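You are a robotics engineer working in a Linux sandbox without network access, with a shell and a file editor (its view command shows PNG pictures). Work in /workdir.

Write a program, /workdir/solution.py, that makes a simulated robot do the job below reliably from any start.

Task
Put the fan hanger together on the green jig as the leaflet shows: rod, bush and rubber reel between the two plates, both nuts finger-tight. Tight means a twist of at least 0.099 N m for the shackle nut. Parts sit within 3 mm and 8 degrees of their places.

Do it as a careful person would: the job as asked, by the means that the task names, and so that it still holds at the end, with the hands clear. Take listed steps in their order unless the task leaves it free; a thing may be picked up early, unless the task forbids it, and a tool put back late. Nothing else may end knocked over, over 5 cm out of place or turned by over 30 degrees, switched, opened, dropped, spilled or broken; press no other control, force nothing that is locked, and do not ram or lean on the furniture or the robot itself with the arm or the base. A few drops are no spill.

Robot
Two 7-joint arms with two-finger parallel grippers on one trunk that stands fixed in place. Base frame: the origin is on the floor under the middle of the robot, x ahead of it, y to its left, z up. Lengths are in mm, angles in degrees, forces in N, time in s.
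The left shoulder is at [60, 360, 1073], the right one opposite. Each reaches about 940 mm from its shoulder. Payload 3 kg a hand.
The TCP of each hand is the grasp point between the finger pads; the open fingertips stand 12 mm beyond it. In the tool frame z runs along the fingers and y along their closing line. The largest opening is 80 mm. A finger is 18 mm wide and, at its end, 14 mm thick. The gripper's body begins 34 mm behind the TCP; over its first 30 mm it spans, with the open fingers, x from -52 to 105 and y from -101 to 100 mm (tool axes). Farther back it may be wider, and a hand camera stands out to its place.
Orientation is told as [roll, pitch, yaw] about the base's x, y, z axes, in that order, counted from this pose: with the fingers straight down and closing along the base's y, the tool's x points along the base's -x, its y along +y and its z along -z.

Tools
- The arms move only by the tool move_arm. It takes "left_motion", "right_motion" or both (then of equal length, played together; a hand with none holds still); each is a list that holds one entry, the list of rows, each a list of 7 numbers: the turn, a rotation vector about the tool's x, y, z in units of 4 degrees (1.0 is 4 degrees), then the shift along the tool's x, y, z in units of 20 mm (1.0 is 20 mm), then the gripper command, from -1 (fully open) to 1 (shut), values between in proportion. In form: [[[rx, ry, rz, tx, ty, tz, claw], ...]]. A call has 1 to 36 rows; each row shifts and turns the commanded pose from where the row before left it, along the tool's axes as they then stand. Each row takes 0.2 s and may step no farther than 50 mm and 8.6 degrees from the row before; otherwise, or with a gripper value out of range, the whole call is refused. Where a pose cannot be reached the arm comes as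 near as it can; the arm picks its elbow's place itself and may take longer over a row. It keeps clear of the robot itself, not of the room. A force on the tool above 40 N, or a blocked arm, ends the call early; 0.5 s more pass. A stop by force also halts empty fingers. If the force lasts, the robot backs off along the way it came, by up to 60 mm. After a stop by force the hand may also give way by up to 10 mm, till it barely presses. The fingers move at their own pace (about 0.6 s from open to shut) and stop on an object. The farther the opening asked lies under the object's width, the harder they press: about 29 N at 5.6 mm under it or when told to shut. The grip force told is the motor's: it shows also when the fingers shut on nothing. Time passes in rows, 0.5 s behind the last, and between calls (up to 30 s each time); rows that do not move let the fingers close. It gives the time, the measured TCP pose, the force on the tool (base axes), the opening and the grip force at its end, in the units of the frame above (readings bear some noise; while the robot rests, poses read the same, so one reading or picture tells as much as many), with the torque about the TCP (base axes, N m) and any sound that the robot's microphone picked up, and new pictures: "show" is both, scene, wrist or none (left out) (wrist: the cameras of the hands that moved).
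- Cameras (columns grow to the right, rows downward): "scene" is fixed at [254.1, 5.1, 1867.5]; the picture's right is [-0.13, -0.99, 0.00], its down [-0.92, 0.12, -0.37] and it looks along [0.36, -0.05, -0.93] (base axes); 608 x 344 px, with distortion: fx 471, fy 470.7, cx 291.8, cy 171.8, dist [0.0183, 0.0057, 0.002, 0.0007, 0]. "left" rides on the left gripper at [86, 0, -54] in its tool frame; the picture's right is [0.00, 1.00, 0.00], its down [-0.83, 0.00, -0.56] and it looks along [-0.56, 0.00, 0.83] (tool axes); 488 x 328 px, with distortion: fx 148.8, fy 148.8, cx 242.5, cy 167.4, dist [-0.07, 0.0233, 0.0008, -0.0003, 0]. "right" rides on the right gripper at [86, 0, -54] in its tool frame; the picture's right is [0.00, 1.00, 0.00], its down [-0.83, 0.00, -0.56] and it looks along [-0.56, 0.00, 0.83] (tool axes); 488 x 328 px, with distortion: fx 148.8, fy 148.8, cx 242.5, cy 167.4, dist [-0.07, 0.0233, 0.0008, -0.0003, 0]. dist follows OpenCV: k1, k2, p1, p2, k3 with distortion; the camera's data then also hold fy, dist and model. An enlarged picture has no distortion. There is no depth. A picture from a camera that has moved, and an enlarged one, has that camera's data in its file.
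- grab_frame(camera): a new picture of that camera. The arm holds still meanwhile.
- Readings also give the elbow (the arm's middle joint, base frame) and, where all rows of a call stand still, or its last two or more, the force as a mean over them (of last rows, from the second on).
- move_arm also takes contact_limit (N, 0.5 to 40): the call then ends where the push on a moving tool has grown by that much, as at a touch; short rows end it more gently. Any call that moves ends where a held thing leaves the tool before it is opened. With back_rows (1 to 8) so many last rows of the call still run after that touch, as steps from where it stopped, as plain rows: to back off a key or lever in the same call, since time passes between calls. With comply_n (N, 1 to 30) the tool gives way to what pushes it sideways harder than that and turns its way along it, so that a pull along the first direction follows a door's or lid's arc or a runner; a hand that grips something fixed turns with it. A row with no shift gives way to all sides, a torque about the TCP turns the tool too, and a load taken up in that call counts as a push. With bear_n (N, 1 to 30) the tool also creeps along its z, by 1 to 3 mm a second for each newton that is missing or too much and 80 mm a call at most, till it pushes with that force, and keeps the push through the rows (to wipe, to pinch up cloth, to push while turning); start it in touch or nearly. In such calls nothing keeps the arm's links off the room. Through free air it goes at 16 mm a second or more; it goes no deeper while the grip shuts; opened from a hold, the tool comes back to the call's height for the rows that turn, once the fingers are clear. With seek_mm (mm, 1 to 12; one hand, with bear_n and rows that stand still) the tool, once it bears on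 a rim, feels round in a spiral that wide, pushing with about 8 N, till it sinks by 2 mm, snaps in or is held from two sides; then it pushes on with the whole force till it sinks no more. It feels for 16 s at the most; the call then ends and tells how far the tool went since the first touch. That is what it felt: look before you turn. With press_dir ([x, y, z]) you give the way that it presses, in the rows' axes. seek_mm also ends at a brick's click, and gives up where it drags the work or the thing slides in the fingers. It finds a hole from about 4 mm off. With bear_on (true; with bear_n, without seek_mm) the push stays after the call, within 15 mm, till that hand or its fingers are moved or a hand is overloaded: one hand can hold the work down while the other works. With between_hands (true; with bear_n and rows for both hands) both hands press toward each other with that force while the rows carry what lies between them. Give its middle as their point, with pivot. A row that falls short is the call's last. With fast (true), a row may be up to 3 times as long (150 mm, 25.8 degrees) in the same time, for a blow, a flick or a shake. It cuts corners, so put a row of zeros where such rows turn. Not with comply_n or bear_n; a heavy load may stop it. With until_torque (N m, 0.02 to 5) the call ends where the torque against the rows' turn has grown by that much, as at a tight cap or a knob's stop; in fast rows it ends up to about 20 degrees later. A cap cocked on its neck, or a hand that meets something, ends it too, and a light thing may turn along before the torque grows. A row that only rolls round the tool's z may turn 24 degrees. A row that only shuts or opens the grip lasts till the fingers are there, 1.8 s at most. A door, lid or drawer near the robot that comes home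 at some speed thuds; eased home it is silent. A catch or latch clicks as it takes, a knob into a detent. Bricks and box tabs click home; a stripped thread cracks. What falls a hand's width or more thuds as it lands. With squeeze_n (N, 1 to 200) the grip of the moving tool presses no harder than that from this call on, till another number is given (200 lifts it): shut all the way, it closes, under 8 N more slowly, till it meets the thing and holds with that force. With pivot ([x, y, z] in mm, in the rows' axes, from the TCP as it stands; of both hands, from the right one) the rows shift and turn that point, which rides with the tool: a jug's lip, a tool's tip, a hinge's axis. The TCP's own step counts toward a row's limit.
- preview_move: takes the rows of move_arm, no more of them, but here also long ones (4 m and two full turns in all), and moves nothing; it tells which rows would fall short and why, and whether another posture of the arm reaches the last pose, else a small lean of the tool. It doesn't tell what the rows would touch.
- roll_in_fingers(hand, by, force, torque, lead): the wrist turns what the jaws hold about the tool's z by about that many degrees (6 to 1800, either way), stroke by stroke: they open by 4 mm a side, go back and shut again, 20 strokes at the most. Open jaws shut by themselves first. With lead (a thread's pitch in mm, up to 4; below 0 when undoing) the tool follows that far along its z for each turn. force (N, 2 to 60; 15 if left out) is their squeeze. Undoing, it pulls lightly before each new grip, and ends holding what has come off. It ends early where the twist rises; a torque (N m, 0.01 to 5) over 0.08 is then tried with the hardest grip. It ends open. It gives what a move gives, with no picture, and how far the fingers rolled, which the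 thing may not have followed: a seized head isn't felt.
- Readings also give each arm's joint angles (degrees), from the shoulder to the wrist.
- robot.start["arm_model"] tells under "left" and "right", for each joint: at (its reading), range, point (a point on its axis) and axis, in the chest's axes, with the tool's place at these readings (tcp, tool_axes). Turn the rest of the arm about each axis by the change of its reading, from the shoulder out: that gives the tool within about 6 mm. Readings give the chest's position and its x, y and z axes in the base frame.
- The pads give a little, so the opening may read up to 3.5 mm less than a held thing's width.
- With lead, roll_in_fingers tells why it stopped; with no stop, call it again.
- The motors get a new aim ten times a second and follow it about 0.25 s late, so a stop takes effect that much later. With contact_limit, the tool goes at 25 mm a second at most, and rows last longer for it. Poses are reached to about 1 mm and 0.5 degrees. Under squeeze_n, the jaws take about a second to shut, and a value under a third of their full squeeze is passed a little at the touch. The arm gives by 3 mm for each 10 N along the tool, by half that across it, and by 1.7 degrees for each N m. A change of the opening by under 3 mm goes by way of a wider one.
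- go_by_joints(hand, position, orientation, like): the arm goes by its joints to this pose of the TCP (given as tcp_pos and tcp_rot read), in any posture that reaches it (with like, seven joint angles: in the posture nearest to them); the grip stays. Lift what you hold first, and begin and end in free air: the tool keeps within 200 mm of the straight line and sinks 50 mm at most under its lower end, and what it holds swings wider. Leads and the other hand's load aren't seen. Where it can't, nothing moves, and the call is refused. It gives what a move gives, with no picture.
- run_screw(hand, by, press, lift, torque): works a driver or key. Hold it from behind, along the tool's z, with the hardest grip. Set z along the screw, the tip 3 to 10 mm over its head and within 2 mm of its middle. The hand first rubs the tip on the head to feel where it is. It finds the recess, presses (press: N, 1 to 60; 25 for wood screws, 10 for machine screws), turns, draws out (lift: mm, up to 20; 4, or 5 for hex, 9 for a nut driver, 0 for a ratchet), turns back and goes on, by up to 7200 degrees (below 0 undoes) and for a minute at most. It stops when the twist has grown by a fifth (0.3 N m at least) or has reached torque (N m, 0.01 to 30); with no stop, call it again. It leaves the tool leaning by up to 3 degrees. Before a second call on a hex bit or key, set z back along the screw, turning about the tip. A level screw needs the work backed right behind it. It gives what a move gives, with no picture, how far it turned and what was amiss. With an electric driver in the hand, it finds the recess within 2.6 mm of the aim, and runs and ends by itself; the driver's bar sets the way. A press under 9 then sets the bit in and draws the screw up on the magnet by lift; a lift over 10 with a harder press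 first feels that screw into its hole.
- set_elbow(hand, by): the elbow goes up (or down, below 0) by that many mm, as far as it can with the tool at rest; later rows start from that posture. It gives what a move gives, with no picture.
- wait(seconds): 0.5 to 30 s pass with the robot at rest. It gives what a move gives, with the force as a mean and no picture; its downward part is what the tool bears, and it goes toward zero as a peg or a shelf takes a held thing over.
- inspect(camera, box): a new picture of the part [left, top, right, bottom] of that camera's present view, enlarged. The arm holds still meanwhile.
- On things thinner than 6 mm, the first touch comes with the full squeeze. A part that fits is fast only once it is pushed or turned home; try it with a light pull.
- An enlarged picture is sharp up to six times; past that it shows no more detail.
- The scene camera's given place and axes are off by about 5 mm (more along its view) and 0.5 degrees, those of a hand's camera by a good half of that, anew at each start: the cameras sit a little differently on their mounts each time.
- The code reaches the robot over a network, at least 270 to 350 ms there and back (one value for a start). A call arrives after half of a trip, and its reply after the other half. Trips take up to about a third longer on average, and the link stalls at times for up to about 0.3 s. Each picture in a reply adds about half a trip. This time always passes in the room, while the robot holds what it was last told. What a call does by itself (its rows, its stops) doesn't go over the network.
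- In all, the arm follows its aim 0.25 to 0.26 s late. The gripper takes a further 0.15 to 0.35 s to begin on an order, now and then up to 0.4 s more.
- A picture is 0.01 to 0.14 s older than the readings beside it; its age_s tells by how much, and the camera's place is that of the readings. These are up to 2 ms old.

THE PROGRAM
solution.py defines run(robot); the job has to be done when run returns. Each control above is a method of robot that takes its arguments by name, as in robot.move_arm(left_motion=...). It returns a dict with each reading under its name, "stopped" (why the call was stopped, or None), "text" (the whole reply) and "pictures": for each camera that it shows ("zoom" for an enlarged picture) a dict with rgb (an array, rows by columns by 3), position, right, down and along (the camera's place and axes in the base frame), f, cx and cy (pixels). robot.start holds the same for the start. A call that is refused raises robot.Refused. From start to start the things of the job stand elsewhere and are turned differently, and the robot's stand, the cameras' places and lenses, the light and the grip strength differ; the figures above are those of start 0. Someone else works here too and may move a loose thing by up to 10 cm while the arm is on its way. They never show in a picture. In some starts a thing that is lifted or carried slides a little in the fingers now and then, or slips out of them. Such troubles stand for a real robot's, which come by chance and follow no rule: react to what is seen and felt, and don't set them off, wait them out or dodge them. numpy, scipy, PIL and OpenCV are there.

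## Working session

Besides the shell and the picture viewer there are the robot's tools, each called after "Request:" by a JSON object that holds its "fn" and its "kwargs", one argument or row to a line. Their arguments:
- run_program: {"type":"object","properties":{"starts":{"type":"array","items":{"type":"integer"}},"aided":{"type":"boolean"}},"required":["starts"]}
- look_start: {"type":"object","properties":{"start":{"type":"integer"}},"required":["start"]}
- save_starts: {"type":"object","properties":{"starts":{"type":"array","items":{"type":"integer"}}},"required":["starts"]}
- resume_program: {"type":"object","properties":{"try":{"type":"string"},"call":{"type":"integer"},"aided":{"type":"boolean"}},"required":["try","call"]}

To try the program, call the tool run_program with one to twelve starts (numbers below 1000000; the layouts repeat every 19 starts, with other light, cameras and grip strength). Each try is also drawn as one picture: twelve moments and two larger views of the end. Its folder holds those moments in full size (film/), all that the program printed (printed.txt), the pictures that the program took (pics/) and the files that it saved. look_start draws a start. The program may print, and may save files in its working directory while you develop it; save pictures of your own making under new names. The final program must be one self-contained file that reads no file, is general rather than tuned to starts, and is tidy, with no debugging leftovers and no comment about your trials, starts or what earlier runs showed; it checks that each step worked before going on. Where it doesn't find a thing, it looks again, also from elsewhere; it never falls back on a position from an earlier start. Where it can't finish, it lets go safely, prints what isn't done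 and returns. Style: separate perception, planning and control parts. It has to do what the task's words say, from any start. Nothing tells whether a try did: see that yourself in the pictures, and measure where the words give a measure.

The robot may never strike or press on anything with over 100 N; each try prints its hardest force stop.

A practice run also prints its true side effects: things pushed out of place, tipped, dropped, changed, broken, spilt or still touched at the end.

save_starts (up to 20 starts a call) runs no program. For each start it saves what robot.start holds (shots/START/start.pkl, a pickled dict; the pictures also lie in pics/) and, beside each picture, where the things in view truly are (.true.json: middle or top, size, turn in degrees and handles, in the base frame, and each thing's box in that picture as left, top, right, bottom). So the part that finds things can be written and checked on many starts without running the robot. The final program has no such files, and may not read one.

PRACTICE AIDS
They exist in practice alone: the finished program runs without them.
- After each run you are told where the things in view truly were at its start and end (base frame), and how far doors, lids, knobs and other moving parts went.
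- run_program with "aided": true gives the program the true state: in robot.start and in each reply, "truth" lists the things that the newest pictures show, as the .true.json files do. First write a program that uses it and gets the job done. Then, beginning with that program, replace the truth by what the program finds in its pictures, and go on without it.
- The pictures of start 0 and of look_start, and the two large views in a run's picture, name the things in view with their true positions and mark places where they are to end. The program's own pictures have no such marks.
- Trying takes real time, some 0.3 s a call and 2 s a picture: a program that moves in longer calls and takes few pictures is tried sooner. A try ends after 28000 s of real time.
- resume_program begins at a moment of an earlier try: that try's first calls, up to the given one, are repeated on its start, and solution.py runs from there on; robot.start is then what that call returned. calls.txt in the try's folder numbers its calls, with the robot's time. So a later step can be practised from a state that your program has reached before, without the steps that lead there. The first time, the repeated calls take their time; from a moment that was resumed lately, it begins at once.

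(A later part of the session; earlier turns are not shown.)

```bash
cd /workdir; cat e5.py | head -70; tail -42 runs/009_start0/printed.txt | cut -c1-170; echo; tail -30 runs/010_start0/printed.txt | cut -c1-170
```

```text
def prev(a,T):
    P=a.pose; rv=turn_vector(P.R.T@T.R); n=6; R=P.R; rows=[]
    for i in range(n):
        rows.append([float(x) for x in [*(rv/n/4),*(R.T@(T.p-P.p)/n/20),a.g]]); R=R@turn(rv/n,1)
    return a.r.preview_move(**{a.h+'_motion':[rows]})['text']
def run(robot):
    a,b,J=setup(robot)
    p=[599,214,800]
    a.go(Pose(np.array(p)+[5,0,85],tool(0)),quiet=1); a.go(Pose(np.array(p)+[5,0,60],tool(0)),rest=2,quiet=1)
    P=locate(a,'nut',p,range(-30,30,6),16,5); yaw=wrap(heading(P.R[:,0]),60); fr=(1,.3,1,1,3,1)
    H=pick(a,'nut',P,Pose(P(13.3*Z),tool(yaw)),26,12,5,fr)
    G=Pose(J([0,0,52]),turn(Z,heading(P.R[:,0])-yaw+60))
    H=insert(a,'nut',H,G,8,12,5,fr,lim=3); H=inhand(a,'nut',H,12,5,fr)
    N=a.pose@H; z=N.p[2]; yaw=wrap(heading(N.R[:,0])-60,60)+60
    def spin(deg,step=23,**kw):
        n=int(np.ceil(abs(deg)/step)); a.rows([[0,0,deg/n/4,0,0,max(deg,0)/n/360*1.25/20,a.g]]*n,**kw)
    a.grip(24)
    for i in range(11):
        t0=time.time()
        a.go(Pose([*J.p[:2],z+13.5],tool(yaw)),quiet=1); a.g=1; a.rows([[0]*6+[1]]); spin(240,until_torque=.09); a.rep(f'spin {time.time()-t0:.1f} z={z+13.5-1.25*240/360:.1f}'); z-=1.25*240/360
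        if a.last['stopped']: break
        a.g=1-24/40; a.rows([[0]*6+[a.g]]); spin(-240)
    a.look(G.p-5*Z,16,'roll'); a.tr('nut'); a.tr('bolt')
    print(a.last['text'])
    for q in (.08,.1,.12,.14,.16,.18,.2,.24,.28,.32,.4,.5):
        a.last=robot.wait(seconds=.5); a.rep('w')
        spin(30,step=3,until_torque=q); a.rep(f'q {q}')
        if q in(.16,.28,.5): a.look(G.p-5*Z,16,'roll'); a.tr('nut'); a.tr('bolt')
    a.grip(30); a.go(a.pose.shifted(40*Z),10,rest=2,quiet=1); draw(a.look(J([-26,0,40]),40,'done'),[],'done'); a.tr('nut'); a.tr('plate'); a.tr('bolt')
    save()
89.18035888671875 time_s: 485.3
   truth [([740.0, 200.0, 844.0], 84.0, 0, [840.0, 849.0]), ([599.0, 214.0, 804.0], 83.0, 0, [800.0, 809.0])]
  grip 30 [739.0, 198.8, 858.2] [-0.7, 0.9, -146.1] F [-0.3, 0.6, -0.5] [-0.02, 0.0, 0.03] o 29.9 0.0  487.2 
   truth [([740.0, 200.0, 844.0], 84.0, 0, [840.0, 849.0]), ([599.0, 214.0, 804.0], 83.0, 0, [800.0, 809.0])]
   truth [([740.0, 175.0, 835.0], -90.0, 16, [822.0, 848.0]), ([740.0, 174.0, 815.0], -91.0, 0, [813.0, 816.0])]
   truth [([740.0, 149.0, 830.0], -90.0, 1, [807.0, 852.0]), ([740.0, 200.0, 830.0], -36.0, 0, [807.0, 852.0])]
nut at [598.86 213.93 800.  ] [ 0.   -0.   -7.46] 0.82 [0.89]
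   truth [([740.0, 200.0, 844.0], 84.0, 0, [840.0, 849.0]), ([599.0, 214.0, 804.0], 83.0, 0, [800.0, 809.0])]
  go [598.86 213.93 813.3 ] [600.3, 214.9, 813.0] [0.0, 0.2, -7.5] F [0.2, 0.8, 0.2] [0.04, -0.05, 0.0] o 25.9 0.1  500.5 
  grip 0 [600.3, 214.8, 812.5] [0.0, 0.3, -7.5] F [0.1, 0.1, -0.1] [-0.01, -0.04, -0.04] o 12.1 28.5  501.9 
nut held: was [ -1.26  -1.15 -13.  ] [-0.   -0.2   0.04] is [ -0.95  -0.44 -12.37] [-0.68 -1.38 -0.31] [0.73]
   truth [([740.0, 200.0, 844.0], 84.0, 0, [840.0, 849.0]), ([599.0, 214.0, 830.0], 83.0, 0, [826.0, 835.0])]
nut held: was [ -0.95  -0.44 -12.37] [-0.68 -1.38 -0.31] is [ -0.71  -0.24 -12.31] [-0.93 -0.73 -0.08] [0.77]
   truth [([740.0, 200.0, 844.0], 84.0, 0, [840.0, 849.0]), ([742.0, 148.0, 861.0], 90.0, 1, [856.0, 866.0])]
  err 3 [ 0.09 -0.88  1.31]
  go [741.03 148.34 857.3 ] [740.9, 147.2, 863.9] [0.7, 1.0, -0.3] F [-0.3, -1.2, 0.3] [0.01, 0.03, 0.0] o 12.1 29.3 stopped in row 4 (left hand): TOUCH 516.6 
  err [-0.19 -1.18 -0.4 ]
nut held: was [ -0.71  -0.24 -12.31] [-0.93 -0.73 -0.08] is [ -0.72  -0.08 -12.55] [-1.07 -0.8   0.15] [0.76]
   truth [([740.0, 200.0, 844.0], 84.0, 1, [840.0, 849.0]), ([740.0, 147.0, 856.0], 90.0, 1, [852.0, 861.0])]
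CALL after placing nut 516.6
  spin 60 [740.3, 147.7, 860.8] [-0.1, 1.2, -60.1] F [0.0, -0.3, -0.4] [0.02, -0.01, 0.0] o 12.1 29.4  518.6 
   truth [([740.0, 200.0, 844.0], 84.0, 1, [840.0, 849.0]), ([740.0, 148.0, 853.0], 30.0, 1, [849.0, 858.0])]
  grip 22 [740.4, 147.9, 861.0] [0.0, 1.2, -59.9] F [-0.4, 0.1, 0.9] [0.01, -0.02, -0.01] o 22.6 0.0  520.4 
  spin -120 [740.7, 148.2, 861.7] [1.1, -0.1, 60.5] F [0.4, -0.4, 0.0] [0.0, 0.02, 0.0] o 22.6 0.1  522.4 
  grip 0 [740.6, 147.5, 860.6] [1.2, -0.5, 60.0] F [0.0, 0.5, -0.5] [0.02, 0.01, -0.01] o 12.7 28.8  523.9 
  spin 120 [740.5, 147.9, 860.2] [-0.1, 1.1, -60.1] F [0.5, -0.3, -0.3] [0.03, 0.02, -0.01] o 12.7 29.4  525.9 
   truth [([740.0, 199.0, 845.0], 85.0, 2, [840.0, 849.0]), ([741.0, 147.0, 852.0], -90.0, 1, [847.0, 856.0])]
  grip 22 [740.5, 147.9, 860.3] [-0.1, 1.1, -59.9] F [1.1, 0.0, 1.3] [0.02, -0.01, 0.0] o 22.6 0.0  527.7 
  spin -120 [740.6, 147.7, 860.2] [1.1, -0.2, 60.3] F [-0.2, 0.0, 0.6] [-0.01, 0.0, -0.01] o 22.6 0.1  529.7 
  grip 0 [740.8, 147.9, 860.2] [1.1, -0.2, 60.0] F [-0.1, 0.8, 0.4] [-0.01, -0.03, 0.04] o 12.3 29.4  531.5 
  spin 120 [740.8, 147.9, 859.8] [-0.2, 1.2, -60.0] F [-0.4, -2.2, -0.1] [-0.1, 0.02, -0.02] o 12.3 29.6  533.5 
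   truth [([740.0, 199.0, 844.0], 86.0, 1, [840.0, 849.0]), ([741.0, 148.0, 851.0], 150.0, 1, [846.0, 856.0])]
  grip 22 [740.8, 148.0, 859.9] [-0.3, 1.2, -60.0] F [0.0, 0.4, -0.4] [-0.02, 0.0, -0.02] o 22.7 0.1  535.5 
  spin -120 [741.4, 147.5, 860.2] [1.1, -0.2, 60.5] F [-0.1, -0.1, 1.2] [0.0, -0.02, 0.01] o 22.7 0.0  537.5 
  grip 0 [741.4, 147.4, 860.2] [1.1, -0.2, 60.0] F [-0.6, 1.5, -0.1] [-0.01, 0.0, 0.0] o 12.5 29.5  539.0 
  spin 120 [740.7, 147.5, 859.6] [-0.1, 1.0, -60.3] F [-2.4, -1.1, 2.4] [-0.14, 0.06, 0.01] o 12.5 28.6  541.0 
   truth [([740.0, 199.0, 844.0], 87.0, 1, [840.0, 849.0]), ([741.0, 148.0, 851.0], 30.0, 1, [846.0, 855.0])]
  grip 30 [740.6, 147.5, 858.2] [-0.1, 1.0, -60.0] F [-0.3, -0.6, 0.2] [0.0, -0.01, 0.0] o 30.2 0.1  542.7 
   truth [([740.0, 200.0, 844.0], 87.0, 0, [840.0, 849.0]), ([740.0, 148.0, 851.0], 31.0, 0, [846.0, 855.0])]
   truth [([740.0, 174.0, 836.0], -90.0, 12, [826.0, 846.0]), ([740.0, 174.0, 814.0], -91.0, 0, [813.0, 816.0])]
   truth [([740.0, 148.0, 830.0], -97.0, 0, [807.0, 852.0]), ([740.0, 200.0, 830.0], -33.0, 0, [807.0, 852.0])]
                                                                                                                                                                          

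  w [739.8, 148.0, 853.0] [-0.1, -0.3, -6.4] F [-0.2, -0.1, -0.2] [0.01, -0.01, 0.02] o 12.5 28.8  456.2 
  w [739.7, 148.0, 853.0] [-0.1, -0.3, -9.3] F [0.0, 0.3, -0.3] [-0.02, 0.01, 0.02] o 12.5 29.3  460.0 
  w [739.7, 148.0, 853.0] [0.2, -0.3, -12.5] F [-0.6, -0.4, -0.5] [0.01, 0.01, 0.01] o 12.5 28.3  463.9 
  w [739.7, 148.0, 853.0] [0.2, -0.3, -15.6] F [0.3, 0.1, -0.2] [-0.03, -0.01, 0.04] o 12.5 28.9  467.7 
  w [739.7, 148.1, 853.0] [0.1, -0.3, -18.6] F [-0.4, 0.3, 0.6] [0.0, 0.0, 0.01] o 12.5 28.9  471.7 
  w [739.7, 148.1, 853.0] [0.1, -0.3, -21.5] F [-0.6, -1.4, -0.5] [0.0, -0.03, 0.01] o 12.5 28.7  475.5 
  w [739.7, 148.1, 853.0] [0.1, -0.3, -24.4] F [0.5, 0.2, 0.0] [-0.02, -0.02, 0.05] o 12.5 29.1  479.3 
   truth [([650.0, 192.0, 804.0], 98.0, 0, [800.0, 809.0]), ([740.0, 148.0, 844.0], 64.0, 0, [840.0, 849.0])]
   truth [([740.0, 148.0, 830.0], -100.0, 0, [808.0, 852.0]), ([740.0, 200.0, 830.0], -31.0, 0, [807.0, 852.0])]
  grip 30 [739.7, 148.1, 853.0] [0.1, -0.2, -27.4] F [0.9, -0.1, 0.8] [0.0, 0.0, 0.0] o 30.5 0.2  482.1 
   truth [([650.0, 192.0, 804.0], 98.0, 0, [800.0, 809.0]), ([740.0, 148.0, 844.0], 64.0, 0, [840.0, 849.0])]
   truth [([740.0, 174.0, 838.0], -91.0, 0, [837.0, 840.0]), ([740.0, 174.0, 814.0], -91.0, 0, [813.0, 816.0])]
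   truth [([740.0, 148.0, 830.0], -100.0, 0, [808.0, 852.0]), ([740.0, 200.0, 830.0], -31.0, 0, [807.0, 852.0])]
815 0 725 871 left hand would fall short: row 6 (row 6: the arm is stretched; short by 5.0 mm and 0.0 degrees; no clear posture reaches the last pose from here; it does w
815 -10 725 904 left hand would fall short: row 6 (row 6: the arm is stretched; short by 5.0 mm and 0.0 degrees; no clear posture reaches the last pose from here; it does
815 -30 725 954 left hand would fall short: row 6 (row 6: the arm is stretched; short by 5.0 mm and 1.0 degrees; no clear posture reaches the last pose from here)
865 0 725 873 left hand would fall short: row 6 (row 6: the arm is stretched; short by 3.0 mm and 0.0 degrees; no clear posture reaches the last pose from here; it does w
865 -10 725 907 left hand would fall short: row 6 (row 6: the arm is stretched; short by 4.0 mm and 0.0 degrees; no clear posture reaches the last pose from here; it does
865 -30 725 961 left hand would fall short: row 6 (row 6: the arm is stretched; short by 5.0 mm and 1.0 degrees; no clear posture reaches the last pose from here)
  go [840. 360. 900.] [839.4, 360.5, 901.8] [0.3, -0.1, 0.1] F [-0.4, -0.4, 0.7] [0.01, 0.01, 0.02] o 30.5 0.0  501.2 
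[6.5, 55.5, -11.3, 58.5, 9.8, 66.7, -3.7]
  go [850. 360. 900.] [849.6, 360.8, 899.9] [-0.2, -0.1, 0.1] F [0.5, -0.3, 0.1] [0.03, 0.03, -0.01] o 30.5 0.0  502.6 
[5.4, 59.3, -10.8, 51.9, 10.1, 69.5, -3.6]
  go [855. 360. 900.] [854.7, 359.5, 899.6] [-0.2, -0.1, 0.1] F [-0.1, 0.0, -0.8] [0.0, 0.02, -0.03] o 30.5 0.0  504.0 
[5.1, 61.5, -10.6, 47.8, 10.1, 71.3, -3.2]
  go [860. 360. 900.] [859.7, 359.8, 900.3] [0.3, 0.3, 0.1] F [-1.1, -0.2, -0.1] [-0.04, -0.01, -0.01] o 30.5 0.1  505.4 
[4.5, 65.1, -10.7, 41.1, 9.7, 74.8, -2.5]
  go [864. 360. 900.] [864.4, 360.0, 899.7] [-0.2, 0.0, -0.2] F [0.0, 0.7, 0.2] [0.0, 0.01, 0.01] o 30.5 0.1  506.8 
[3.6, 68.1, -10.2, 35.7, 9.9, 76.7, -2.7]
                                                                                                                                                                          
```

```bash
cd /workdir; grep -A40 "stopped in row.*torque" runs/011_start0/printed.txt | grep -v "^left\|^right\|^chest\|^time" | head -48 | cut -c1-190; wc -l runs/026_start168/calls.txt; grep " mv \|fitted.*nut" runs/026_start168/log.txt | tail -12 | cut -c1-190
```

```text
  spin 9.0 z=852.3 [740.4, 147.9, 852.5] [0.0, 0.1, 12.2] F [1.1, 0.8, 0.6] [0.01, -0.02, 0.08] o 12.6 29.1 stopped in row 4 (left hand): the torque grew by the amount asked 427.8 
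   truth [([650.0, 192.0, 804.0], 98.0, 0, [800.0, 809.0]), ([740.0, 148.0, 844.0], 102.0, 1, [840.0, 849.0])]
   truth [([740.0, 148.0, 830.0], -97.0, 1, [807.0, 852.0]), ([740.0, 200.0, 830.0], -30.0, 0, [807.0, 852.0])]
stopped in row 4 (left hand): the torque grew by the amount asked; the commanded pose is now the measured one
  w [740.4, 147.9, 852.5] [0.0, 0.0, 12.2] F [-0.7, 0.0, 0.1] [0.06, 0.02, -0.02] o 12.6 28.8  429.5 
  q 0.08 [740.4, 147.9, 852.5] [0.0, 0.0, 11.3] F [0.3, 0.7, -0.2] [0.02, -0.04, 0.01] o 12.6 29.1 stopped in row 2 (left hand): the torque grew by the amount asked 430.7 
  w [740.4, 147.9, 852.5] [0.0, 0.0, 11.3] F [-0.1, 0.8, -0.5] [-0.01, 0.01, -0.02] o 12.6 29.7  432.0 
  q 0.1 [740.4, 147.9, 852.5] [-0.1, 0.0, 6.0] F [-0.8, -0.6, 0.1] [-0.02, 0.01, -0.04] o 12.6 28.9 stopped in row 3 (left hand): the torque grew by the amount asked 433.4 
  w [740.4, 147.9, 852.5] [-0.1, 0.0, 6.1] F [-1.2, -0.7, -0.6] [-0.02, -0.01, -0.02] o 12.6 28.7  434.7 
  q 0.12 [740.3, 147.9, 852.5] [-0.2, 0.0, -2.1] F [0.5, 0.3, -0.7] [0.01, 0.03, -0.07] o 12.6 28.6 stopped in row 4 (left hand): the torque grew by the amount asked 436.6 
  w [740.3, 147.9, 852.5] [-0.2, 0.1, -2.0] F [0.0, 0.2, 0.5] [0.0, -0.05, -0.03] o 12.6 28.7  437.9 
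  q 0.14 [740.3, 147.9, 852.4] [-0.2, 0.1, -9.1] F [-0.4, 0.2, -0.6] [0.02, 0.02, -0.07] o 12.6 29.1 stopped in row 3 (left hand): the torque grew by the amount asked 439.6 
  w [740.3, 147.9, 852.4] [-0.2, 0.1, -9.0] F [-0.9, 0.5, 1.2] [0.02, 0.04, -0.01] o 12.6 29.0  440.9 
  q 0.16 [740.3, 148.0, 852.4] [-0.2, 0.1, -16.8] F [-0.5, 0.6, 0.7] [0.0, 0.02, -0.06] o 12.6 28.8 stopped in row 4 (left hand): the torque grew by the amount asked 442.8 
   truth [([650.0, 192.0, 804.0], 98.0, 0, [800.0, 809.0]), ([740.0, 148.0, 844.0], 73.0, 1, [840.0, 849.0])]
   truth [([740.0, 148.0, 830.0], -97.0, 0, [808.0, 852.0]), ([740.0, 200.0, 830.0], -30.0, 0, [807.0, 852.0])]
  w [740.3, 148.0, 852.4] [-0.2, 0.1, -16.7] F [0.1, 0.4, 0.3] [0.01, -0.01, -0.04] o 12.6 28.8  444.5 
  q 0.18 [740.3, 148.0, 852.4] [-0.3, 0.1, -24.6] F [0.1, 0.2, -0.1] [-0.03, 0.01, -0.02] o 12.6 29.0 stopped in row 4 (left hand): the torque grew by the amount asked 446.4 
  w [740.3, 148.0, 852.4] [-0.3, 0.1, -24.5] F [0.5, 0.1, -0.1] [0.0, 0.0, -0.02] o 12.6 29.0  447.7 
  q 0.2 [740.3, 148.0, 852.4] [-0.3, 0.1, -30.0] F [-0.5, -0.3, -0.4] [-0.01, 0.01, 0.04] o 12.6 28.8 stopped in row 3 (left hand): the torque grew by the amount asked 449.2 
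  w [740.3, 148.0, 852.4] [-0.3, 0.1, -30.0] F [-0.5, -0.1, 0.4] [0.02, -0.01, -0.02] o 12.6 29.3  450.5 
  q 0.24 [740.3, 147.9, 852.3] [-0.4, 0.1, -41.8] F [0.1, 0.5, 0.6] [-0.01, 0.01, -0.07] o 12.6 28.7 stopped in row 6 (left hand): the torque grew by the amount asked 453.2 
  w [740.3, 147.9, 852.3] [-0.4, 0.1, -41.7] F [0.3, -0.5, 0.4] [-0.01, -0.03, -0.01] o 12.6 28.9  454.5 
  q 0.28 [740.4, 148.1, 852.3] [-0.5, 0.1, -52.2] F [-0.8, -0.6, 0.5] [-0.01, 0.03, 0.06] o 12.6 29.1 stopped in row 5 (left hand): the torque grew by the amount asked 457.0 
   truth [([650.0, 192.0, 804.0], 98.0, 0, [800.0, 809.0]), ([740.0, 148.0, 844.0], 40.0, 1, [839.0, 849.0])]
   truth [([740.0, 148.0, 830.0], -98.0, 0, [808.0, 852.0]), ([740.0, 200.0, 830.0], -30.0, 0, [807.0, 852.0])]
  w [740.4, 148.1, 852.3] [-0.5, 0.1, -52.2] F [-0.3, -0.4, -0.1] [-0.03, 0.0, 0.02] o 12.6 28.9  458.8 
  q 0.32 [740.1, 148.0, 852.4] [-0.4, -0.2, -81.9] F [0.5, 0.1, -0.2] [0.03, 0.01, 0.15] o 13.9 28.9  462.8 
  w [740.1, 147.9, 852.3] [-0.4, -0.1, -82.0] F [-0.7, 0.3, 0.2] [0.04, 0.02, 0.1] o 13.9 29.5  464.1 
  q 0.4 [740.0, 147.9, 852.4] [-0.3, -0.4, -112.2] F [0.2, -0.9, 0.9] [0.02, 0.01, -0.06] o 13.0 28.9  466.9 
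  w [740.0, 147.9, 852.4] [-0.3, -0.4, -112.1] F [0.4, -0.4, 0.1] [0.01, -0.01, -0.05] o 13.0 28.1  468.2 
  q 0.5 [740.5, 148.0, 852.4] [-0.2, -0.4, -142.0] F [-0.1, 0.5, 0.2] [0.04, 0.01, 0.17] o 13.8 29.0  471.8 
   truth [([650.0, 192.0, 804.0], 98.0, 0, [800.0, 809.0]), ([740.0, 148.0, 844.0], 26.0, 1, [839.0, 849.0])]
   truth [([740.0, 148.0, 830.0], -99.0, 0, [808.0, 852.0]), ([740.0, 200.0, 830.0], -30.0, 0, [807.0, 852.0])]
  grip 30 [740.4, 148.0, 852.4] [-0.2, -0.4, -142.0] F [-0.7, 0.6, 0.1] [-0.01, -0.01, -0.02] o 29.9 0.0  473.7 
   truth [([650.0, 192.0, 804.0], 98.0, 0, [800.0, 809.0]), ([740.0, 148.0, 844.0], 26.0, 1, [840.0, 849.0])]
   truth [([740.0, 175.0, 838.0], -90.0, 1, [836.0, 840.0]), ([741.0, 173.0, 814.0], -91.0, 0, [813.0, 816.0])]
   truth [([740.0, 148.0, 830.0], -99.0, 0, [808.0, 852.0]), ([740.0, 200.0, 830.0], -30.0, 0, [807.0, 852.0])]
                                                                                                                                                                                              
374 runs/026_start168/calls.txt
[345 696s p100]     mv 14 [740.8, 47.3, 859.9] [0.0, -0.1, 80.5] F [-0.1, 0.0, 0.1] [0.0, 0.0, -0.01] o 26.2 
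[346 696s p101]   fitted inner nut [-0.11 -0.05 39.31][0.2 0.3 170.2] d [0.04 0.24 0.08] [0.71] truth-est [-0.1 -0.3 0.2] yaw -10.0 tilt 0
[349 700s p101]     mv 14 [740.2, 48.7, 854.5] [0.1, -0.1, 72.5] F [-0.3, 0.9, 1.3] [-0.05, 0.02, 0.09] o 12.2 stopped in row 2 (left hand): the torque grew by the amount asked
[352 704s p101]     mv 1 [739.9, 48.6, 860.6] [0.1, -0.1, 72.4] F [0.6, -1.1, 0.3] [0.01, -0.02, 0.0] o 26.4 
[353 704s p102]   fitted inner nut [-0.16 -0.26 39.48][0.1 0.3 163.5] d [-0.05 -0.21 0.2 ] [0.67] truth-est [0.1 -0.4 0. ] yaw -17.0 tilt 0
[356 713s p102]     mv 36 [740.3, 48.6, 853.9] [0.0, 0.1, 47.6] F [-0.2, 0.6, 0.5] [-0.01, -0.05, -0.08] o 12.6 stopped in row 12 (left hand): the torque grew by the amount asked
[358 714s p103]   fitted inner nut [-0.04 -0.32 39.35][-0.1 0.2 138.4] d [0.12 -0.06 -0.04] [0.68] truth-est [0.2 -0.2 0.1] yaw -42.0 tilt 0
[362 718s p105]   fitted outer nut [-52.03 -0.18 39.46][ 0. 0.2 -163.5] d [0.07 -0.04 -0.08] [0.76] truth-est [0.3 0.1 0. ] yaw 77.0 tilt 0
[365 724s p105]     mv 36 [740.1, 100.2, 853.7] [0.1, 0.1, 42.4] F [0.6, 0.3, -0.1] [-0.03, -0.03, -0.06] o 12.1 stopped in row 3 (left hand): the torque grew by the amount asked
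[367 726s p106]   fitted outer nut [-52.15 -0.41 39.76][-0.1 0.2 -167.7] d [-0.12 -0.24 0.32] [0.74] truth-est [0.5 -0. -0.3] yaw 72.0 tilt 0
[371 728s p109]   fitted outer nut [-52.02 -0.35 39.58][-0.1 0.1 -167.7] d [0.14 0.06 -0.19] [0.73] truth-est [0.5 0.1 -0.1] yaw 72.0 tilt 0
[372 728s p110]   fitted inner nut [-0.1 -0.22 39.61][-0.2 0.1 138.2] d [-0.06 0.1 0.26] [0.76] truth-est [0.3 0. -0.1] yaw -42.0 tilt 0
```

```bash
cd /workdir && cat mk.sh && wc -l src/*.py && cat src/f_control.py
```

```text
cat src/*.py $1 > solution.py; python3 -c "exec(open('solution.py').read())"
  177 src/a_geometry.py
  265 src/b_parts.py
  218 src/c_vision.py
  370 src/d_finding.py
  359 src/e_planning.py
  625 src/f_control.py
 2014 total


# ======================================================================================
# Control: the arms, and the job step by step
# ======================================================================================

class Setback(Exception):
    """Something went wrong that another try may mend."""


@dataclass
class Station:
    """A place from which the bench was surveyed, and what it showed."""
    side: str
    tool: Pose
    view: View


class Arm:
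    """One arm with its gripper and camera, and what it holds."""

    POSTURE = [0, 20, 0, 75, 0, 85, 0]

    def __init__(self, robot, side):
        self.robot, self.side, self.readings = robot, side, robot.start
        self.asked_opening = 80.0
        self.correction = Pose()
        self.calibrated = False
        self.kind = self.grip = None      # what it holds, and how
        self.gripped = self.held = None   # its pose in the tool's frame, at first and now

    def read(self, name):
        return np.asarray(self.readings[f"{self.side}_{name}"], float)

    @property
    def tool(self):
        axes = Rotation.from_euler("xyz", self.read("tcp_rot"), degrees=True).as_matrix()
        return Pose(self.read("tcp_pos"), axes @ DOWN)

    @property
    def load(self):
        return Part(self.kind, self.tool @ self.held)

    @property
    def twisted(self):
        """Whether the shoulder is on its way into a mirrored posture, in which it reaches less."""
        return abs(self.read("joint angles")[2]) > 80

    @property
    def points(self):
        points = hand_points(float(self.read("opening")))
        return np.vstack([points, load_points(self.kind, self.held)]) if self.kind else points

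    def play(self, steps, **limits):
        """Plays steps given in the tool's frame. Tells whether one of the limits ended them."""
        claw = 1 - self.asked_opening / 40
        rows = [np.round([*turn_vector(step.R) / 4, *step.p / 20, claw], 6).tolist()
                for step in steps]
        self.readings = self.robot.move_arm(**{f"{self.side}_motion": [rows]}, **limits)
        stopped = self.readings["stopped"] or ""
        slipped = "left the tool" in stopped
        if self.kind and (slipped or self.read("opening") < self.grip.width - 4.5):
            name = self.kind.name
            self.let_go()
            raise Setback(f"the {name} is not in the fingers")
        if stopped and not slipped and "asked" not in stopped:
            raise Setback(stopped)
        return "asked" in stopped

    def follow(self, poses, **limits):
        for first in range(0, len(poses), 36):
            chunk = [self.tool, *poses[first:first + 36]]
            if first:
                self.expect(poses[first - 1])
            if self.play([a.inverse() @ b for a, b in itertools.pairwise(chunk)], **limits):
                return True
        return False

    def is_at(self, pose):
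        tool = self.tool
        return np.linalg.norm(tool.p - pose.p) < 9 and angle_between(tool.R[:, 1], pose.R[:, 1]) < 4

    def expect(self, pose):
        if not self.is_at(pose):
            raise Setback(f"the {self.side} arm fell short")

    def untwist(self, point):
        """Takes the usual posture with the fingers down at a point, if there is a way to."""
        with suppress(self.robot.Refused):
            self.readings = self.robot.go_by_joints(hand=self.side, position=point,
                                                    orientation=[0, 0, 0], like=self.POSTURE)

    def move(self, pose, step=20.0):
        self.follow([*between(self.side, self.tool, pose, step), pose])
        self.expect(pose)

    def feel(self, pose, step, limit=4.0):
        """Moves slowly, exactly and yielding sideways. Tells whether it touched something."""
        poses = between(self.side, self.tool, pose, step)
        return self.follow(poses, contact_limit=limit, comply_n=4)

    def set_jaws(self, opening):
        self.asked_opening = opening
        self.play([Pose()])

    def let_go(self):
        self.kind = None
        self.set_jaws(self.grip.opening)

    def view(self, picture):
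        return View(picture, self.correction, hand_bodies(self.tool, float(self.read("opening"))))

    def glance(self):
        return self.view(self.robot.grab_frame(camera=self.side)["pictures"][self.side])

    def enlarge(self, frame):
        return self.view(self.robot.inspect(camera=self.side, box=frame)["pictures"]["zoom"])

    def look(self, point, extent):
        """An enlarged view of what lies within extent of a point."""
        picture = self.robot.start["pictures"][self.side]
        local = (self.tool @ CAMERA_MOUNT @ self.correction).inverse()(point)
        middle = cv2.projectPoints(local[None], np.zeros(3), np.zeros(3), *lens(picture))[0].ravel()
        size = np.array(np.shape(picture["rgb"])[1::-1])
        share = 2 * extent * picture["f"] / max(local[2], 30) / size[1]
        half = size / 2 * np.clip(share, 1 / 6, 0.9)
        middle = np.clip(middle, half, size - half)
        return self.enlarge(np.rint([*(middle - half), *(middle + half)]).astype(int).tolist())


class Fitter:
    """Does the job, checking each move by sight or touch."""

    TRIES, LATE_TRIES, LATE = 14, 4, 3000       # for each action; fewer after so many seconds
    FRAME = [122, 38, 363, 200]                 # the bench in a hand's picture from on high
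    SEATED_TWIST, TIGHT_TWIST = 0.09, 0.18      # N m
    PROBES = ((0, 0), (1, 0), (-1, 0), (0, 1), (0, -1), (1, 1), (-1, -1), (1, -1), (-1, 1),
              (2, 0), (-2, 0), (0, 2), (0, -2))

    def __init__(self, robot):
        self.robot = robot
        self.arms = {side: Arm(robot, side) for side in SIGN}
        self.arm = self.arms["right"]
        self.scene = Scene()
        self.planner = Planner(self.scene)
        self.bar = None           # the green thing that is taken for the jig
        self.false_bars = []
        self.surveys = 0
        self.stations = []        # those of the first survey
        self.tight = set()
        self.sought = None        # the part being fetched, as it lay

    # ---- getting about

    @property
    def hands(self):
        return {side: arm.tool for side, arm in self.arms.items()}

    def travel(self, pose):
        """Goes to a pose. A twisted arm is set right on high; with a load, only if it must be."""
        def drive(goal):
            arm.follow([*self.planner.route(arm.side, arm.tool, goal, arm.points), goal])

        arm = self.arm
        drive(pose)
        if arm.twisted and not (arm.kind and arm.is_at(pose)):
            aloft = [720, 200 * SIGN[arm.side], BENCH + 330]
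            drive(Pose(aloft, DOWN))
            arm.untwist(aloft)
            drive(pose)
        arm.expect(pose)

    def park(self):
        self.travel(Pose([390, 480 * SIGN[self.arm.side], 1100], DOWN))

    def use(self, side):
        if side != self.arm.side:
            self.park()
            self.arm = self.arms[side]
        return self.arm

    def rise(self):
        self.arm.move(lifted_to(self.arm.tool, CLEAR, self.arm.points), 10)

    # ---- finding things

    def find_bar(self):
        """Finds the jig by its colour, in the first pictures or from other places."""
        views = [View(picture) for picture in self.robot.start["pictures"].values()]
        for x, y in itertools.product((480, 600), (-200, 0, 200)):
            bars = [bar for view in views for bar in green_bars(view)
                    if sum(flat_distance(bar.p, other.p) < 20 for other in self.false_bars) < 2]
            if bars:
                return min(bars, key=lambda bar: sum(flat_distance(bar.p, b.p) for b in bars))
            arm = self.use("left" if y > 0 else "right")
            self.travel(Pose([x, y, 1100], DOWN))
            views = [arm.glance()]
        raise Setback("the jig is not to be seen")

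    def calibrate(self, jig):
        """Measures the jig and the hand camera's place on the hand."""
        arm = self.arm
        along = min((-26, 30, 90, 150), key=lambda x:
                    x + 8 * max(flat_distance(jig(x * X), shoulder(arm.side)) - 795, 0))
        views = []
        for roll in SIGN[arm.side] * np.array([115, 0, -115]):
            self.travel(upright_tool(arm.side, jig([along, 0, 95]), roll))
            views.append(arm.look(jig([along, 0, 8]), 70 if along < 0 else 95))
        for shift in ((0, 0, 0), *ring(7, 0, 6)):
            correction, measured = calibrate(views, jig.shifted(shift), [8, 8, 2])
            if min(match(view, JIG, measured)[0] for view in views) > 0.7:
                arm.correction, arm.calibrated = correction, True
                self.scene.jig[arm.side] = measured
                return
        raise Setback("the jig does not show clearly from close by")

    def survey(self):
        """Looks over the whole bench from above, each time from other places."""
        scene, stations, points = self.scene, [], []
        self.bar = self.bar or self.find_bar()
        ahead, aside = ((-50, 0), (-85, 25), (-25, -25))[self.surveys % 3]
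        self.surveys += 1
        for side in sorted(SIGN, key=lambda side: side != self.arm.side):
            arm, wide, enlarged = self.use(side), [], []
            arm.asked_opening = 80.0
            for k in range(5):
                offset = [ahead - 50 * (k % 2), SIGN[side] * (310 - 70 * k) + aside, 260]
                tool = Pose(upright_tool(side, self.bar.p + offset, 0).p, DOWN)
                self.travel(tool)
                wide.append(arm.glance())
                enlarged.append(arm.enlarge(self.FRAME))
                stations.append(Station(side, tool, enlarged[-1]))
            if not arm.calibrated:
                jig = next(iter(scene.jig.values()), None) or find_jig(enlarged, self.bar)
                if jig is None:
                    self.false_bars.append(self.bar)
                    self.bar = None
                    raise Setback("the green thing is not the jig")
                scene.set_surface(surface_points(wide))
                self.calibrate(jig)
                for view in wide + enlarged:
                    view.correct(arm.correction)
            points.append(surface_points(wide))
        scene.loose = [part for part in scene.loose if part.askew]
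        scene.set_surface(np.vstack(points))
        views = [station.view for station in stations]
        scene.add_parts(Overlay(views, self.bar.p - 40 * X, (230, 520)), side)
        self.stations = self.stations or stations

    def look_for(self, kind, places, lenience=0.0):
        """Looks for a stray part where the bench has changed since the start, and at places."""
        scene, side, examined = self.scene, self.arm.side, []
        stations = sorted(self.stations, key=lambda station: 60 * (station.side != side)
                          + flat_distance(station.view.camera.p + 100 * X, places[0]))
        for station in sorted(stations, key=lambda station: station.side != stations[0].side):
            arm = self.use(station.side)
            arm.asked_opening = 80.0
            self.travel(station.tool)
            others, spots = scene.loose + scene.assembly(arm.side), []
            view = arm.enlarge(self.FRAME)
            for spot in changed_spots(station.view, view, kind, scene.laid_out, others) + places:
                if sum(flat_distance(spot, other) < 14 for other in examined + 2 * spots) < 2:
                    spots.append(spot)
            if not spots:
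                continue
            examined += spots
            extent = 1.4 * kind.radius + 25
            views = [arm.look(spot, extent) for spot in spots]
            self.travel(next(other.tool for other in stations if other.side == arm.side
                             and flat_distance(other.tool.p, station.tool.p) > 100))
            blockers = [(JIG, scene.jig[arm.side]), *(other.body for other in others)]
            for spot, view in zip(spots, views):
                pair = [view, arm.look(spot, extent)]
                part = recognize(pair, kind, spot, others, blockers, lenience)
                if part:
                    scene.loose.insert(0, part)
                    return

    def plan(self, step):
        """The transfer of a part that has fallen on a step's place, or else of the step's part."""
        def wanted():
            return ([part for part in scene.loose if part.askew and part.covers(place, 11)]
                    + [part for part in scene.loose if part.kind is step.kind])

        scene = self.scene
        place = scene.jig[self.arm.side](np.add(step.place, step.kind.mouth))
        if not wanted():
            self.survey()
        if not wanted():
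            self.look_for(step.kind, [place], min(0.03 * self.surveys, 0.15) * step.kind.likeness)
        for part in wanted():
            transfer = self.planner.transfer(part, step, self.hands, SIGN)
            if transfer:
                return transfer
        scene.loose = [part for part in scene.loose if part.kind is not step.kind]
        raise Setback(f"no {step.kind.name} is to be seen within reach")

    # ---- taking a part

    def sight(self, part, views):
        """Takes one more view of a loose part and measures it anew."""
        views.append(self.arm.look(part.pose(part.kind.focus), part.kind.extent + 5))
        others = self.scene.assembly(self.arm.side) + self.scene.loose
        pose = locate(views, part, [other.body for other in others if other is not part])
        if pose is None:
            self.scene.mistaken.append(part)
            raise Setback(f"the {part.kind.name} is not where it was seen")
        part.pose = pose

    def approach(self, transfer, step):
        """Measures a part from close by. Gives the transfer as planned anew from there."""
        arm, part, views = self.use(transfer.side), transfer.part, []
        arm.asked_opening, part.pose = transfer.grip.opening, transfer.tool @ transfer.held
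        try:
            self.travel(self.planner.lookout(transfer))
            self.sight(part, views)
            for slack in (2, 5, 10):
                transfer = self.planner.transfer(part, step, self.hands, [arm.side]) or transfer
                planned = transfer.tool @ transfer.held
                arm.asked_opening, part.pose = transfer.grip.opening, planned
                self.travel(lifted_to(transfer.tool.shifted(30 * Z), CLEAR, arm.points))
                if arm.feel(transfer.tool.shifted(16 * Z), 5, 5.0):
                    raise Setback(f"the hand met something over the {part.kind.name}")
                self.sight(part, views)
                if angle_between(part.pose.R[:, 2], planned.R[:, 2]) < slack:
                    return transfer
            raise Setback(f"the views disagree on how the {part.kind.name} lies")
        finally:
            self.planner.shunned.append((arm.side, transfer.tool))

    def take(self, transfer):
        """Feels the open fingers down beside a part, grips it and lifts it."""
        arm, part, grip = self.arm, transfer.part, transfer.grip
        tool = part.pose @ transfer.held.inverse()
        spare = max(part.pose(grip.hold)[2] - 1.5 - tool(FINGERTIPS)[:, 2].min(), 1.0)
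        for aside in (0, 0.45, -0.45):
            target = tool @ Pose(aside * grip.play * Y)
            arm.feel(target.shifted((arm.tool.p[2] + 1.5 - target.p[2]) * Z), 2.5, 10.0)
            if not arm.feel(target, 2.5, 5.0) or arm.tool.p[2] < tool.p[2] + min(spare, 2.5):
                break
        if arm.tool.p[2] > tool.p[2] + spare:
            raise Setback(f"the fingers met something beside the {part.kind.name}")
        self.scene.loose.remove(part)
        arm.kind, arm.grip, arm.held = part.kind, grip, transfer.held
        arm.set_jaws(0.0)
        held = arm.tool.inverse() @ part.pose
        arm.gripped = arm.held = held.shifted(-held(grip.hold)[1] * Y)
        self.planner.shunned.pop()
        self.rise()

    def check_hold(self, blockers=()):
        """Measures how the part sits in the fingers, and tells whether it shows there."""
        arm = self.arm
        view = arm.look(arm.load.pose(arm.kind.focus), arm.kind.extent)
        held = locate_held(view, arm.kind, arm.tool, arm.gripped, blockers)
        arm.held = held or arm.held
        return held is not None

    # ---- putting it down

    def easiest(self, targets):
        arm = self.arm
        cost, target = self.planner.best_target(arm.side, arm.kind, arm.grip, arm.held, targets,
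                                                self.planner.terrain(arm.side))
        if cost == np.inf:
            raise Setback(f"the {arm.kind.name} cannot be put there as it is held")
        return target

    def hover(self, targets):
        """Carries the part over the easiest of the targets, and gives that."""
        arm, target = self.arm, self.easiest(targets)
        self.travel(lifted_to(target @ arm.held.inverse(), CLEAR + 3, arm.points))
        return target

    def set_down(self, targets):
        """Lowers the part in the hand till it touches, and lets go."""
        arm, target = self.arm, self.hover(targets)
        self.check_hold()
        tool = target @ arm.held.inverse()
        if not arm.feel(tool.shifted(10 * Z), 4):
            arm.feel(tool.shifted(-12 * Z), 1.2, 3.0)
        part = Part(arm.kind, target, askew=True, parked=True)
        if part.tilt < arm.kind.settles + 1 and part.foot < BENCH + 0.5:
            righted = turn(unit(np.cross(target.R[:, 2], Z)), part.tilt) @ target.R
            part.pose = lifted_to(Pose([*target.p[:2], 0], righted), BENCH, arm.kind.shape.corners)
            part.askew = False
        self.scene.loose.insert(0, part)
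        self.sought = None
        arm.let_go()
        self.rise()

    def put_aside(self):
        """Empties the hand: where its part stood before, or else on a free spot."""
        arm, part = self.arm, self.sought
        self.rise()
        spot = self.planner.free_spot(arm.load, arm.tool.p)
        lying = not (part.upright or part.kind.long)
        targets = resting_poses(arm.kind, arm.held, spot, not lying, lying)
        self.set_down(targets if part.askew else [part.pose, *targets])

    def sight_seat(self, step, seat):
        """The seat as it follows from a look at the jig and at the parts that guide this one."""
        arm, scene = self.arm, self.scene
        in_jig = scene.jig[arm.side].inverse() @ seat
        view = arm.look(scene.jig[arm.side]([in_jig(arm.kind.mouth)[0], 0, step.entry / 2 + 6]), 38)
        scene.refit_jig(arm.side, view, [arm.load.body])
        for guide in step.guides:
            pose = scene.see_fitted(arm.side, view, guide, scene.fitted[guide],
                                    [0.4, 0.4, 0, 0, 0, 0], [arm.load.body]) or scene.fitted[guide]
            in_jig = in_jig.shifted((pose.p - guide.place) * [1, 1, 0] / len(step.guides))
        return scene.jig[arm.side] @ in_jig

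    def insert(self, step, seats):
        """Feels the part in the hand onto its guide and down to its seat, and lets go."""
        arm, kind = self.arm, step.kind
        seat = self.hover(seats)
        if not self.check_hold():
            raise Setback(f"the {kind.name} does not sit in the fingers as it should")
        seat = self.sight_seat(step, seat)
        depth = BENCH + step.entry - seat(kind.mouth)[2]

        def height():
            return (arm.load.pose(kind.mouth) - seat(kind.mouth))[2]

        def bring(target, level, pace, limit=4.0):
            return arm.feel(target.shifted(level * Z) @ arm.held.inverse(), pace, limit)

        bring(seat, depth + 5, 4)
        for probe in self.PROBES:
            target = seat.shifted(turn(Z, tool_yaw(arm.tool)) @ [*probe, 0] * step.play)
            bring(target, depth + 2, 1.5, 10.0)
            touched = bring(target, -5, 1.5)
            shown = self.check_hold(self.scene.bodies(arm.side))
            fingertips = arm.tool(FINGERTIPS)[:, 2].min() - seat(kind.mouth)[2]
            if touched and min(height(), fingertips) < 2.0:
                arm.let_go()
                self.rise()
                return seat
            arm.feel(arm.tool.shifted((depth + (2 if shown else 18) - height()) * Z), 4, 20.0)
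            if not shown:
                self.check_hold()
        raise Setback(f"the {step.name} does not go into its place")

    def sits(self, step, pose):
        """Tells by sight whether a step's part sits at a pose in the jig's frame."""
        arm, kind = self.arm, step.kind
        view = arm.look((self.scene.jig[arm.side] @ pose)(kind.focus), kind.extent + 3)
        spin = {ROUND: 0, 60: 10}.get(kind.period, 1)
        seen = self.scene.see_fitted(arm.side, view, step, pose, [0.5, 0.5, 1.5, 0.5, 0.5, spin])
        if seen is None or np.linalg.norm(seen(kind.mouth) - pose(kind.mouth)) > 2.5:
            return False
        self.scene.fitted[step] = seen
        return True

    def confirm(self, step, pose):
        """Makes sure that a step's part sits in its place, if need be from other sides."""
        arm, rolls = self.arm, [0, 70, -70]
        while not self.sits(step, pose):
            if not rolls:
                raise Setback(f"the {step.name} is not seen in its place")
            point = (self.scene.jig[arm.side] @ pose)(step.kind.focus)
            self.travel(upright_tool(arm.side, point + 70 * Z, rolls.pop(0)))

    def fit_part(self):
        """Fits the part of the first step that is not done, if need be by way of a free spot."""
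        step = self.scene.next_step
        for _ in range(8):
            transfer = self.plan(step)
            self.sought = transfer.part
            transfer = self.approach(transfer, step)
            seat = self.planner.seat_of(self.arm.side, transfer.part, step)
            if seat:
                self.scene.loose.remove(transfer.part)
                self.rise()
            else:
                self.take(transfer)
                if not transfer.direct:
                    self.set_down(transfer.targets)
                    continue
                seat = self.insert(step, transfer.targets)
            self.confirm(step, self.scene.jig[self.arm.side].inverse() @ seat)
            self.sought = None
            return
        raise Setback(f"there is no way to bring the {step.kind.name} to its place")

    def recover(self):
        """After a setback: empties the hand, and looks for what has gone astray or been knocked."""
        arm, scene = self.arm, self.scene
        if arm.kind:
            self.put_aside()
        elif arm.asked_opening == 0:
            arm.set_jaws(NUT_GRIP.opening)
        self.rise()
        if self.sought:
            lost, self.sought = self.sought, None
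            scene.loose = [part for part in scene.loose if part is not lost]
            self.look_for(lost.kind, [np.array([*arm.tool.p[:2], BENCH + 25]), lost.middle,
                                      scene.jig[arm.side](scene.next_step.place)])
            if all(step.kind is BOLT for step in scene.fitted):
                self.review(list(scene.fitted))

    def review(self, steps):
        """Makes sure that the parts of some finished steps are still in their places."""
        for step in steps:
            pose = self.scene.fitted.pop(step)
            self.sought = Part(step.kind, self.scene.jig[self.arm.side] @ pose)
            self.confirm(step, pose)
            self.sought = None

    # ---- the nuts

    def screw(self, grip, foot, degrees, sink, pace, twist):
        """Turns the tool clockwise about a nut, sinking. Tells whether the twist got that high."""
        count = int(abs(degrees) / pace) + 1
        along = Pose(foot - sink / count * Z, turn(Z, -degrees / count)) @ Pose(-foot)
        row = grip.inverse() @ along @ grip
        return any(self.arm.play([row] * min(count - done, 36), until_torque=twist)
                   for done in range(0, count, 36))

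    def tighten(self, step):
        """Runs a nut down stroke by stroke till it sits on the plate and bears the full twist."""
        choice = self.planner.strokes(step, self.arm.side)
        if not choice:
            self.survey()
            raise Setback(f"no hand has room to turn the {step.name}")
        side, lean, highest, lowest = choice
        arm, scene = self.use(side), self.scene
        pace, seated = 7.5 if lean else 22.0, step in self.tight

        def next_grip():
            nut = scene.jig[side] @ scene.fitted[step]
            yaw = highest - (highest - heading(nut.R[:, 0])) % 60
            return tool_on_nut(nut.p, yaw, lean), nut.p, yaw

        def watch_nut():
            if not any(self.sits(step, scene.fitted[step].spun(a)) for a in (0, 20, -20)):
                raise Setback(f"the {step.name} is not seen on its bolt")

        arm.asked_opening = NUT_GRIP.opening
        self.travel(lifted_to(next_grip()[0], CLEAR))
        scene.refit_jig(side, arm.look(scene.jig[side]([step.place[0], 0, 20]), 45))
        for _ in range(60):
            watch_nut()
            grip, foot, yaw = next_grip()
            if arm.feel(grip, 4, 8.0) and arm.tool.p[2] > grip.p[2] + 3:
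                raise Setback(f"the fingers met something beside the {step.name}")
            arm.set_jaws(0.0)
            if abs(arm.read("opening") - NUT_GRIP.width) > 2.5:
                raise Setback(f"the fingers missed the {step.name}")
            room = min(yaw - lowest, 90) if seated else yaw - lowest
            limits = (2.5, self.TIGHT_TWIST) if seated else (pace, self.SEATED_TWIST)
            stopped = self.screw(grip, foot, room, room / 360 * THREAD_LEAD, *limits)
            turned = (yaw - tool_yaw(arm.tool) + 20) % 360 - 20
            arm.set_jaws(NUT_GRIP.opening)
            sunk = turned / 360 * THREAD_LEAD
            scene.fitted[step] = scene.fitted[step].spun(-turned).shifted(-sunk * Z)
            if seated and stopped:
                break
            seated = stopped
            arm.play([Pose(6 * Z @ arm.tool.R)])
            if self.screw(grip, foot, yaw - turned - next_grip()[2], 0, pace, self.SEATED_TWIST):
                raise Setback(f"the open fingers met something by the {step.name}")
        else:
            raise Setback(f"the {step.name} does not get tight")
        watch_nut()
        self.rise()
        if scene.fitted[step].p[2] > NUT_SEAT + 1.5:
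            raise Setback(f"the {step.name} binds before it reaches the plate")
        self.tight.add(step)

    # ---- the whole job

    def persist(self, action, *arguments):
        for attempt in itertools.count(1):
            try:
                if attempt > 1:
                    self.recover()
                return action(*arguments)
            except (Setback, self.robot.Refused) as setback:
                late = self.arm.readings["time_s"] - self.robot.start["time_s"] > self.LATE
                if attempt >= (self.LATE_TRIES if late else self.TRIES):
                    raise
                print(f"Trying again: {setback}")

    def assemble(self):
        """Follows the leaflet; at the end the first nut is tried again, as the plate may settle."""
        self.persist(self.use, "left")
        self.persist(self.survey)
        for step in STEPS:
            while step not in self.scene.fitted:
                self.persist(self.fit_part)
            if step.kind is NUT:
                self.persist(self.tighten, step)
        self.persist(self.tighten, STEPS[-2])
        self.review(STEPS[-4:])

    def withdraw(self):
        """Leaves the work with empty hands. What cannot be put aside is lowered where it is."""
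        arm = self.arm
        try:
            if arm.kind:
                self.put_aside()
        finally:
            self.sought = None
            if arm.kind:
                arm.feel(arm.tool.shifted((BENCH - arm.tool.p[2]) * Z), 3, 3.0)
                arm.let_go()
        self.recover()
        self.park()


def run(robot):
    fitter = Fitter(robot)
    for stage in (fitter.assemble, lambda: fitter.persist(fitter.withdraw)):
        try:
            stage()
        except (Setback, robot.Refused) as setback:
            print(f"Giving up: {setback}")
    undone = [f"{step.name} not fitted" for step in STEPS if step not in fitter.scene.fitted]
    undone += [f"{step.name} not tight" for step in STEPS
               if step.kind is NUT and step not in fitter.tight]
    if undone:
        print("Not done: " + ", ".join(undone))
    else:
        print("The hanger is together and both nuts are tight.")
```

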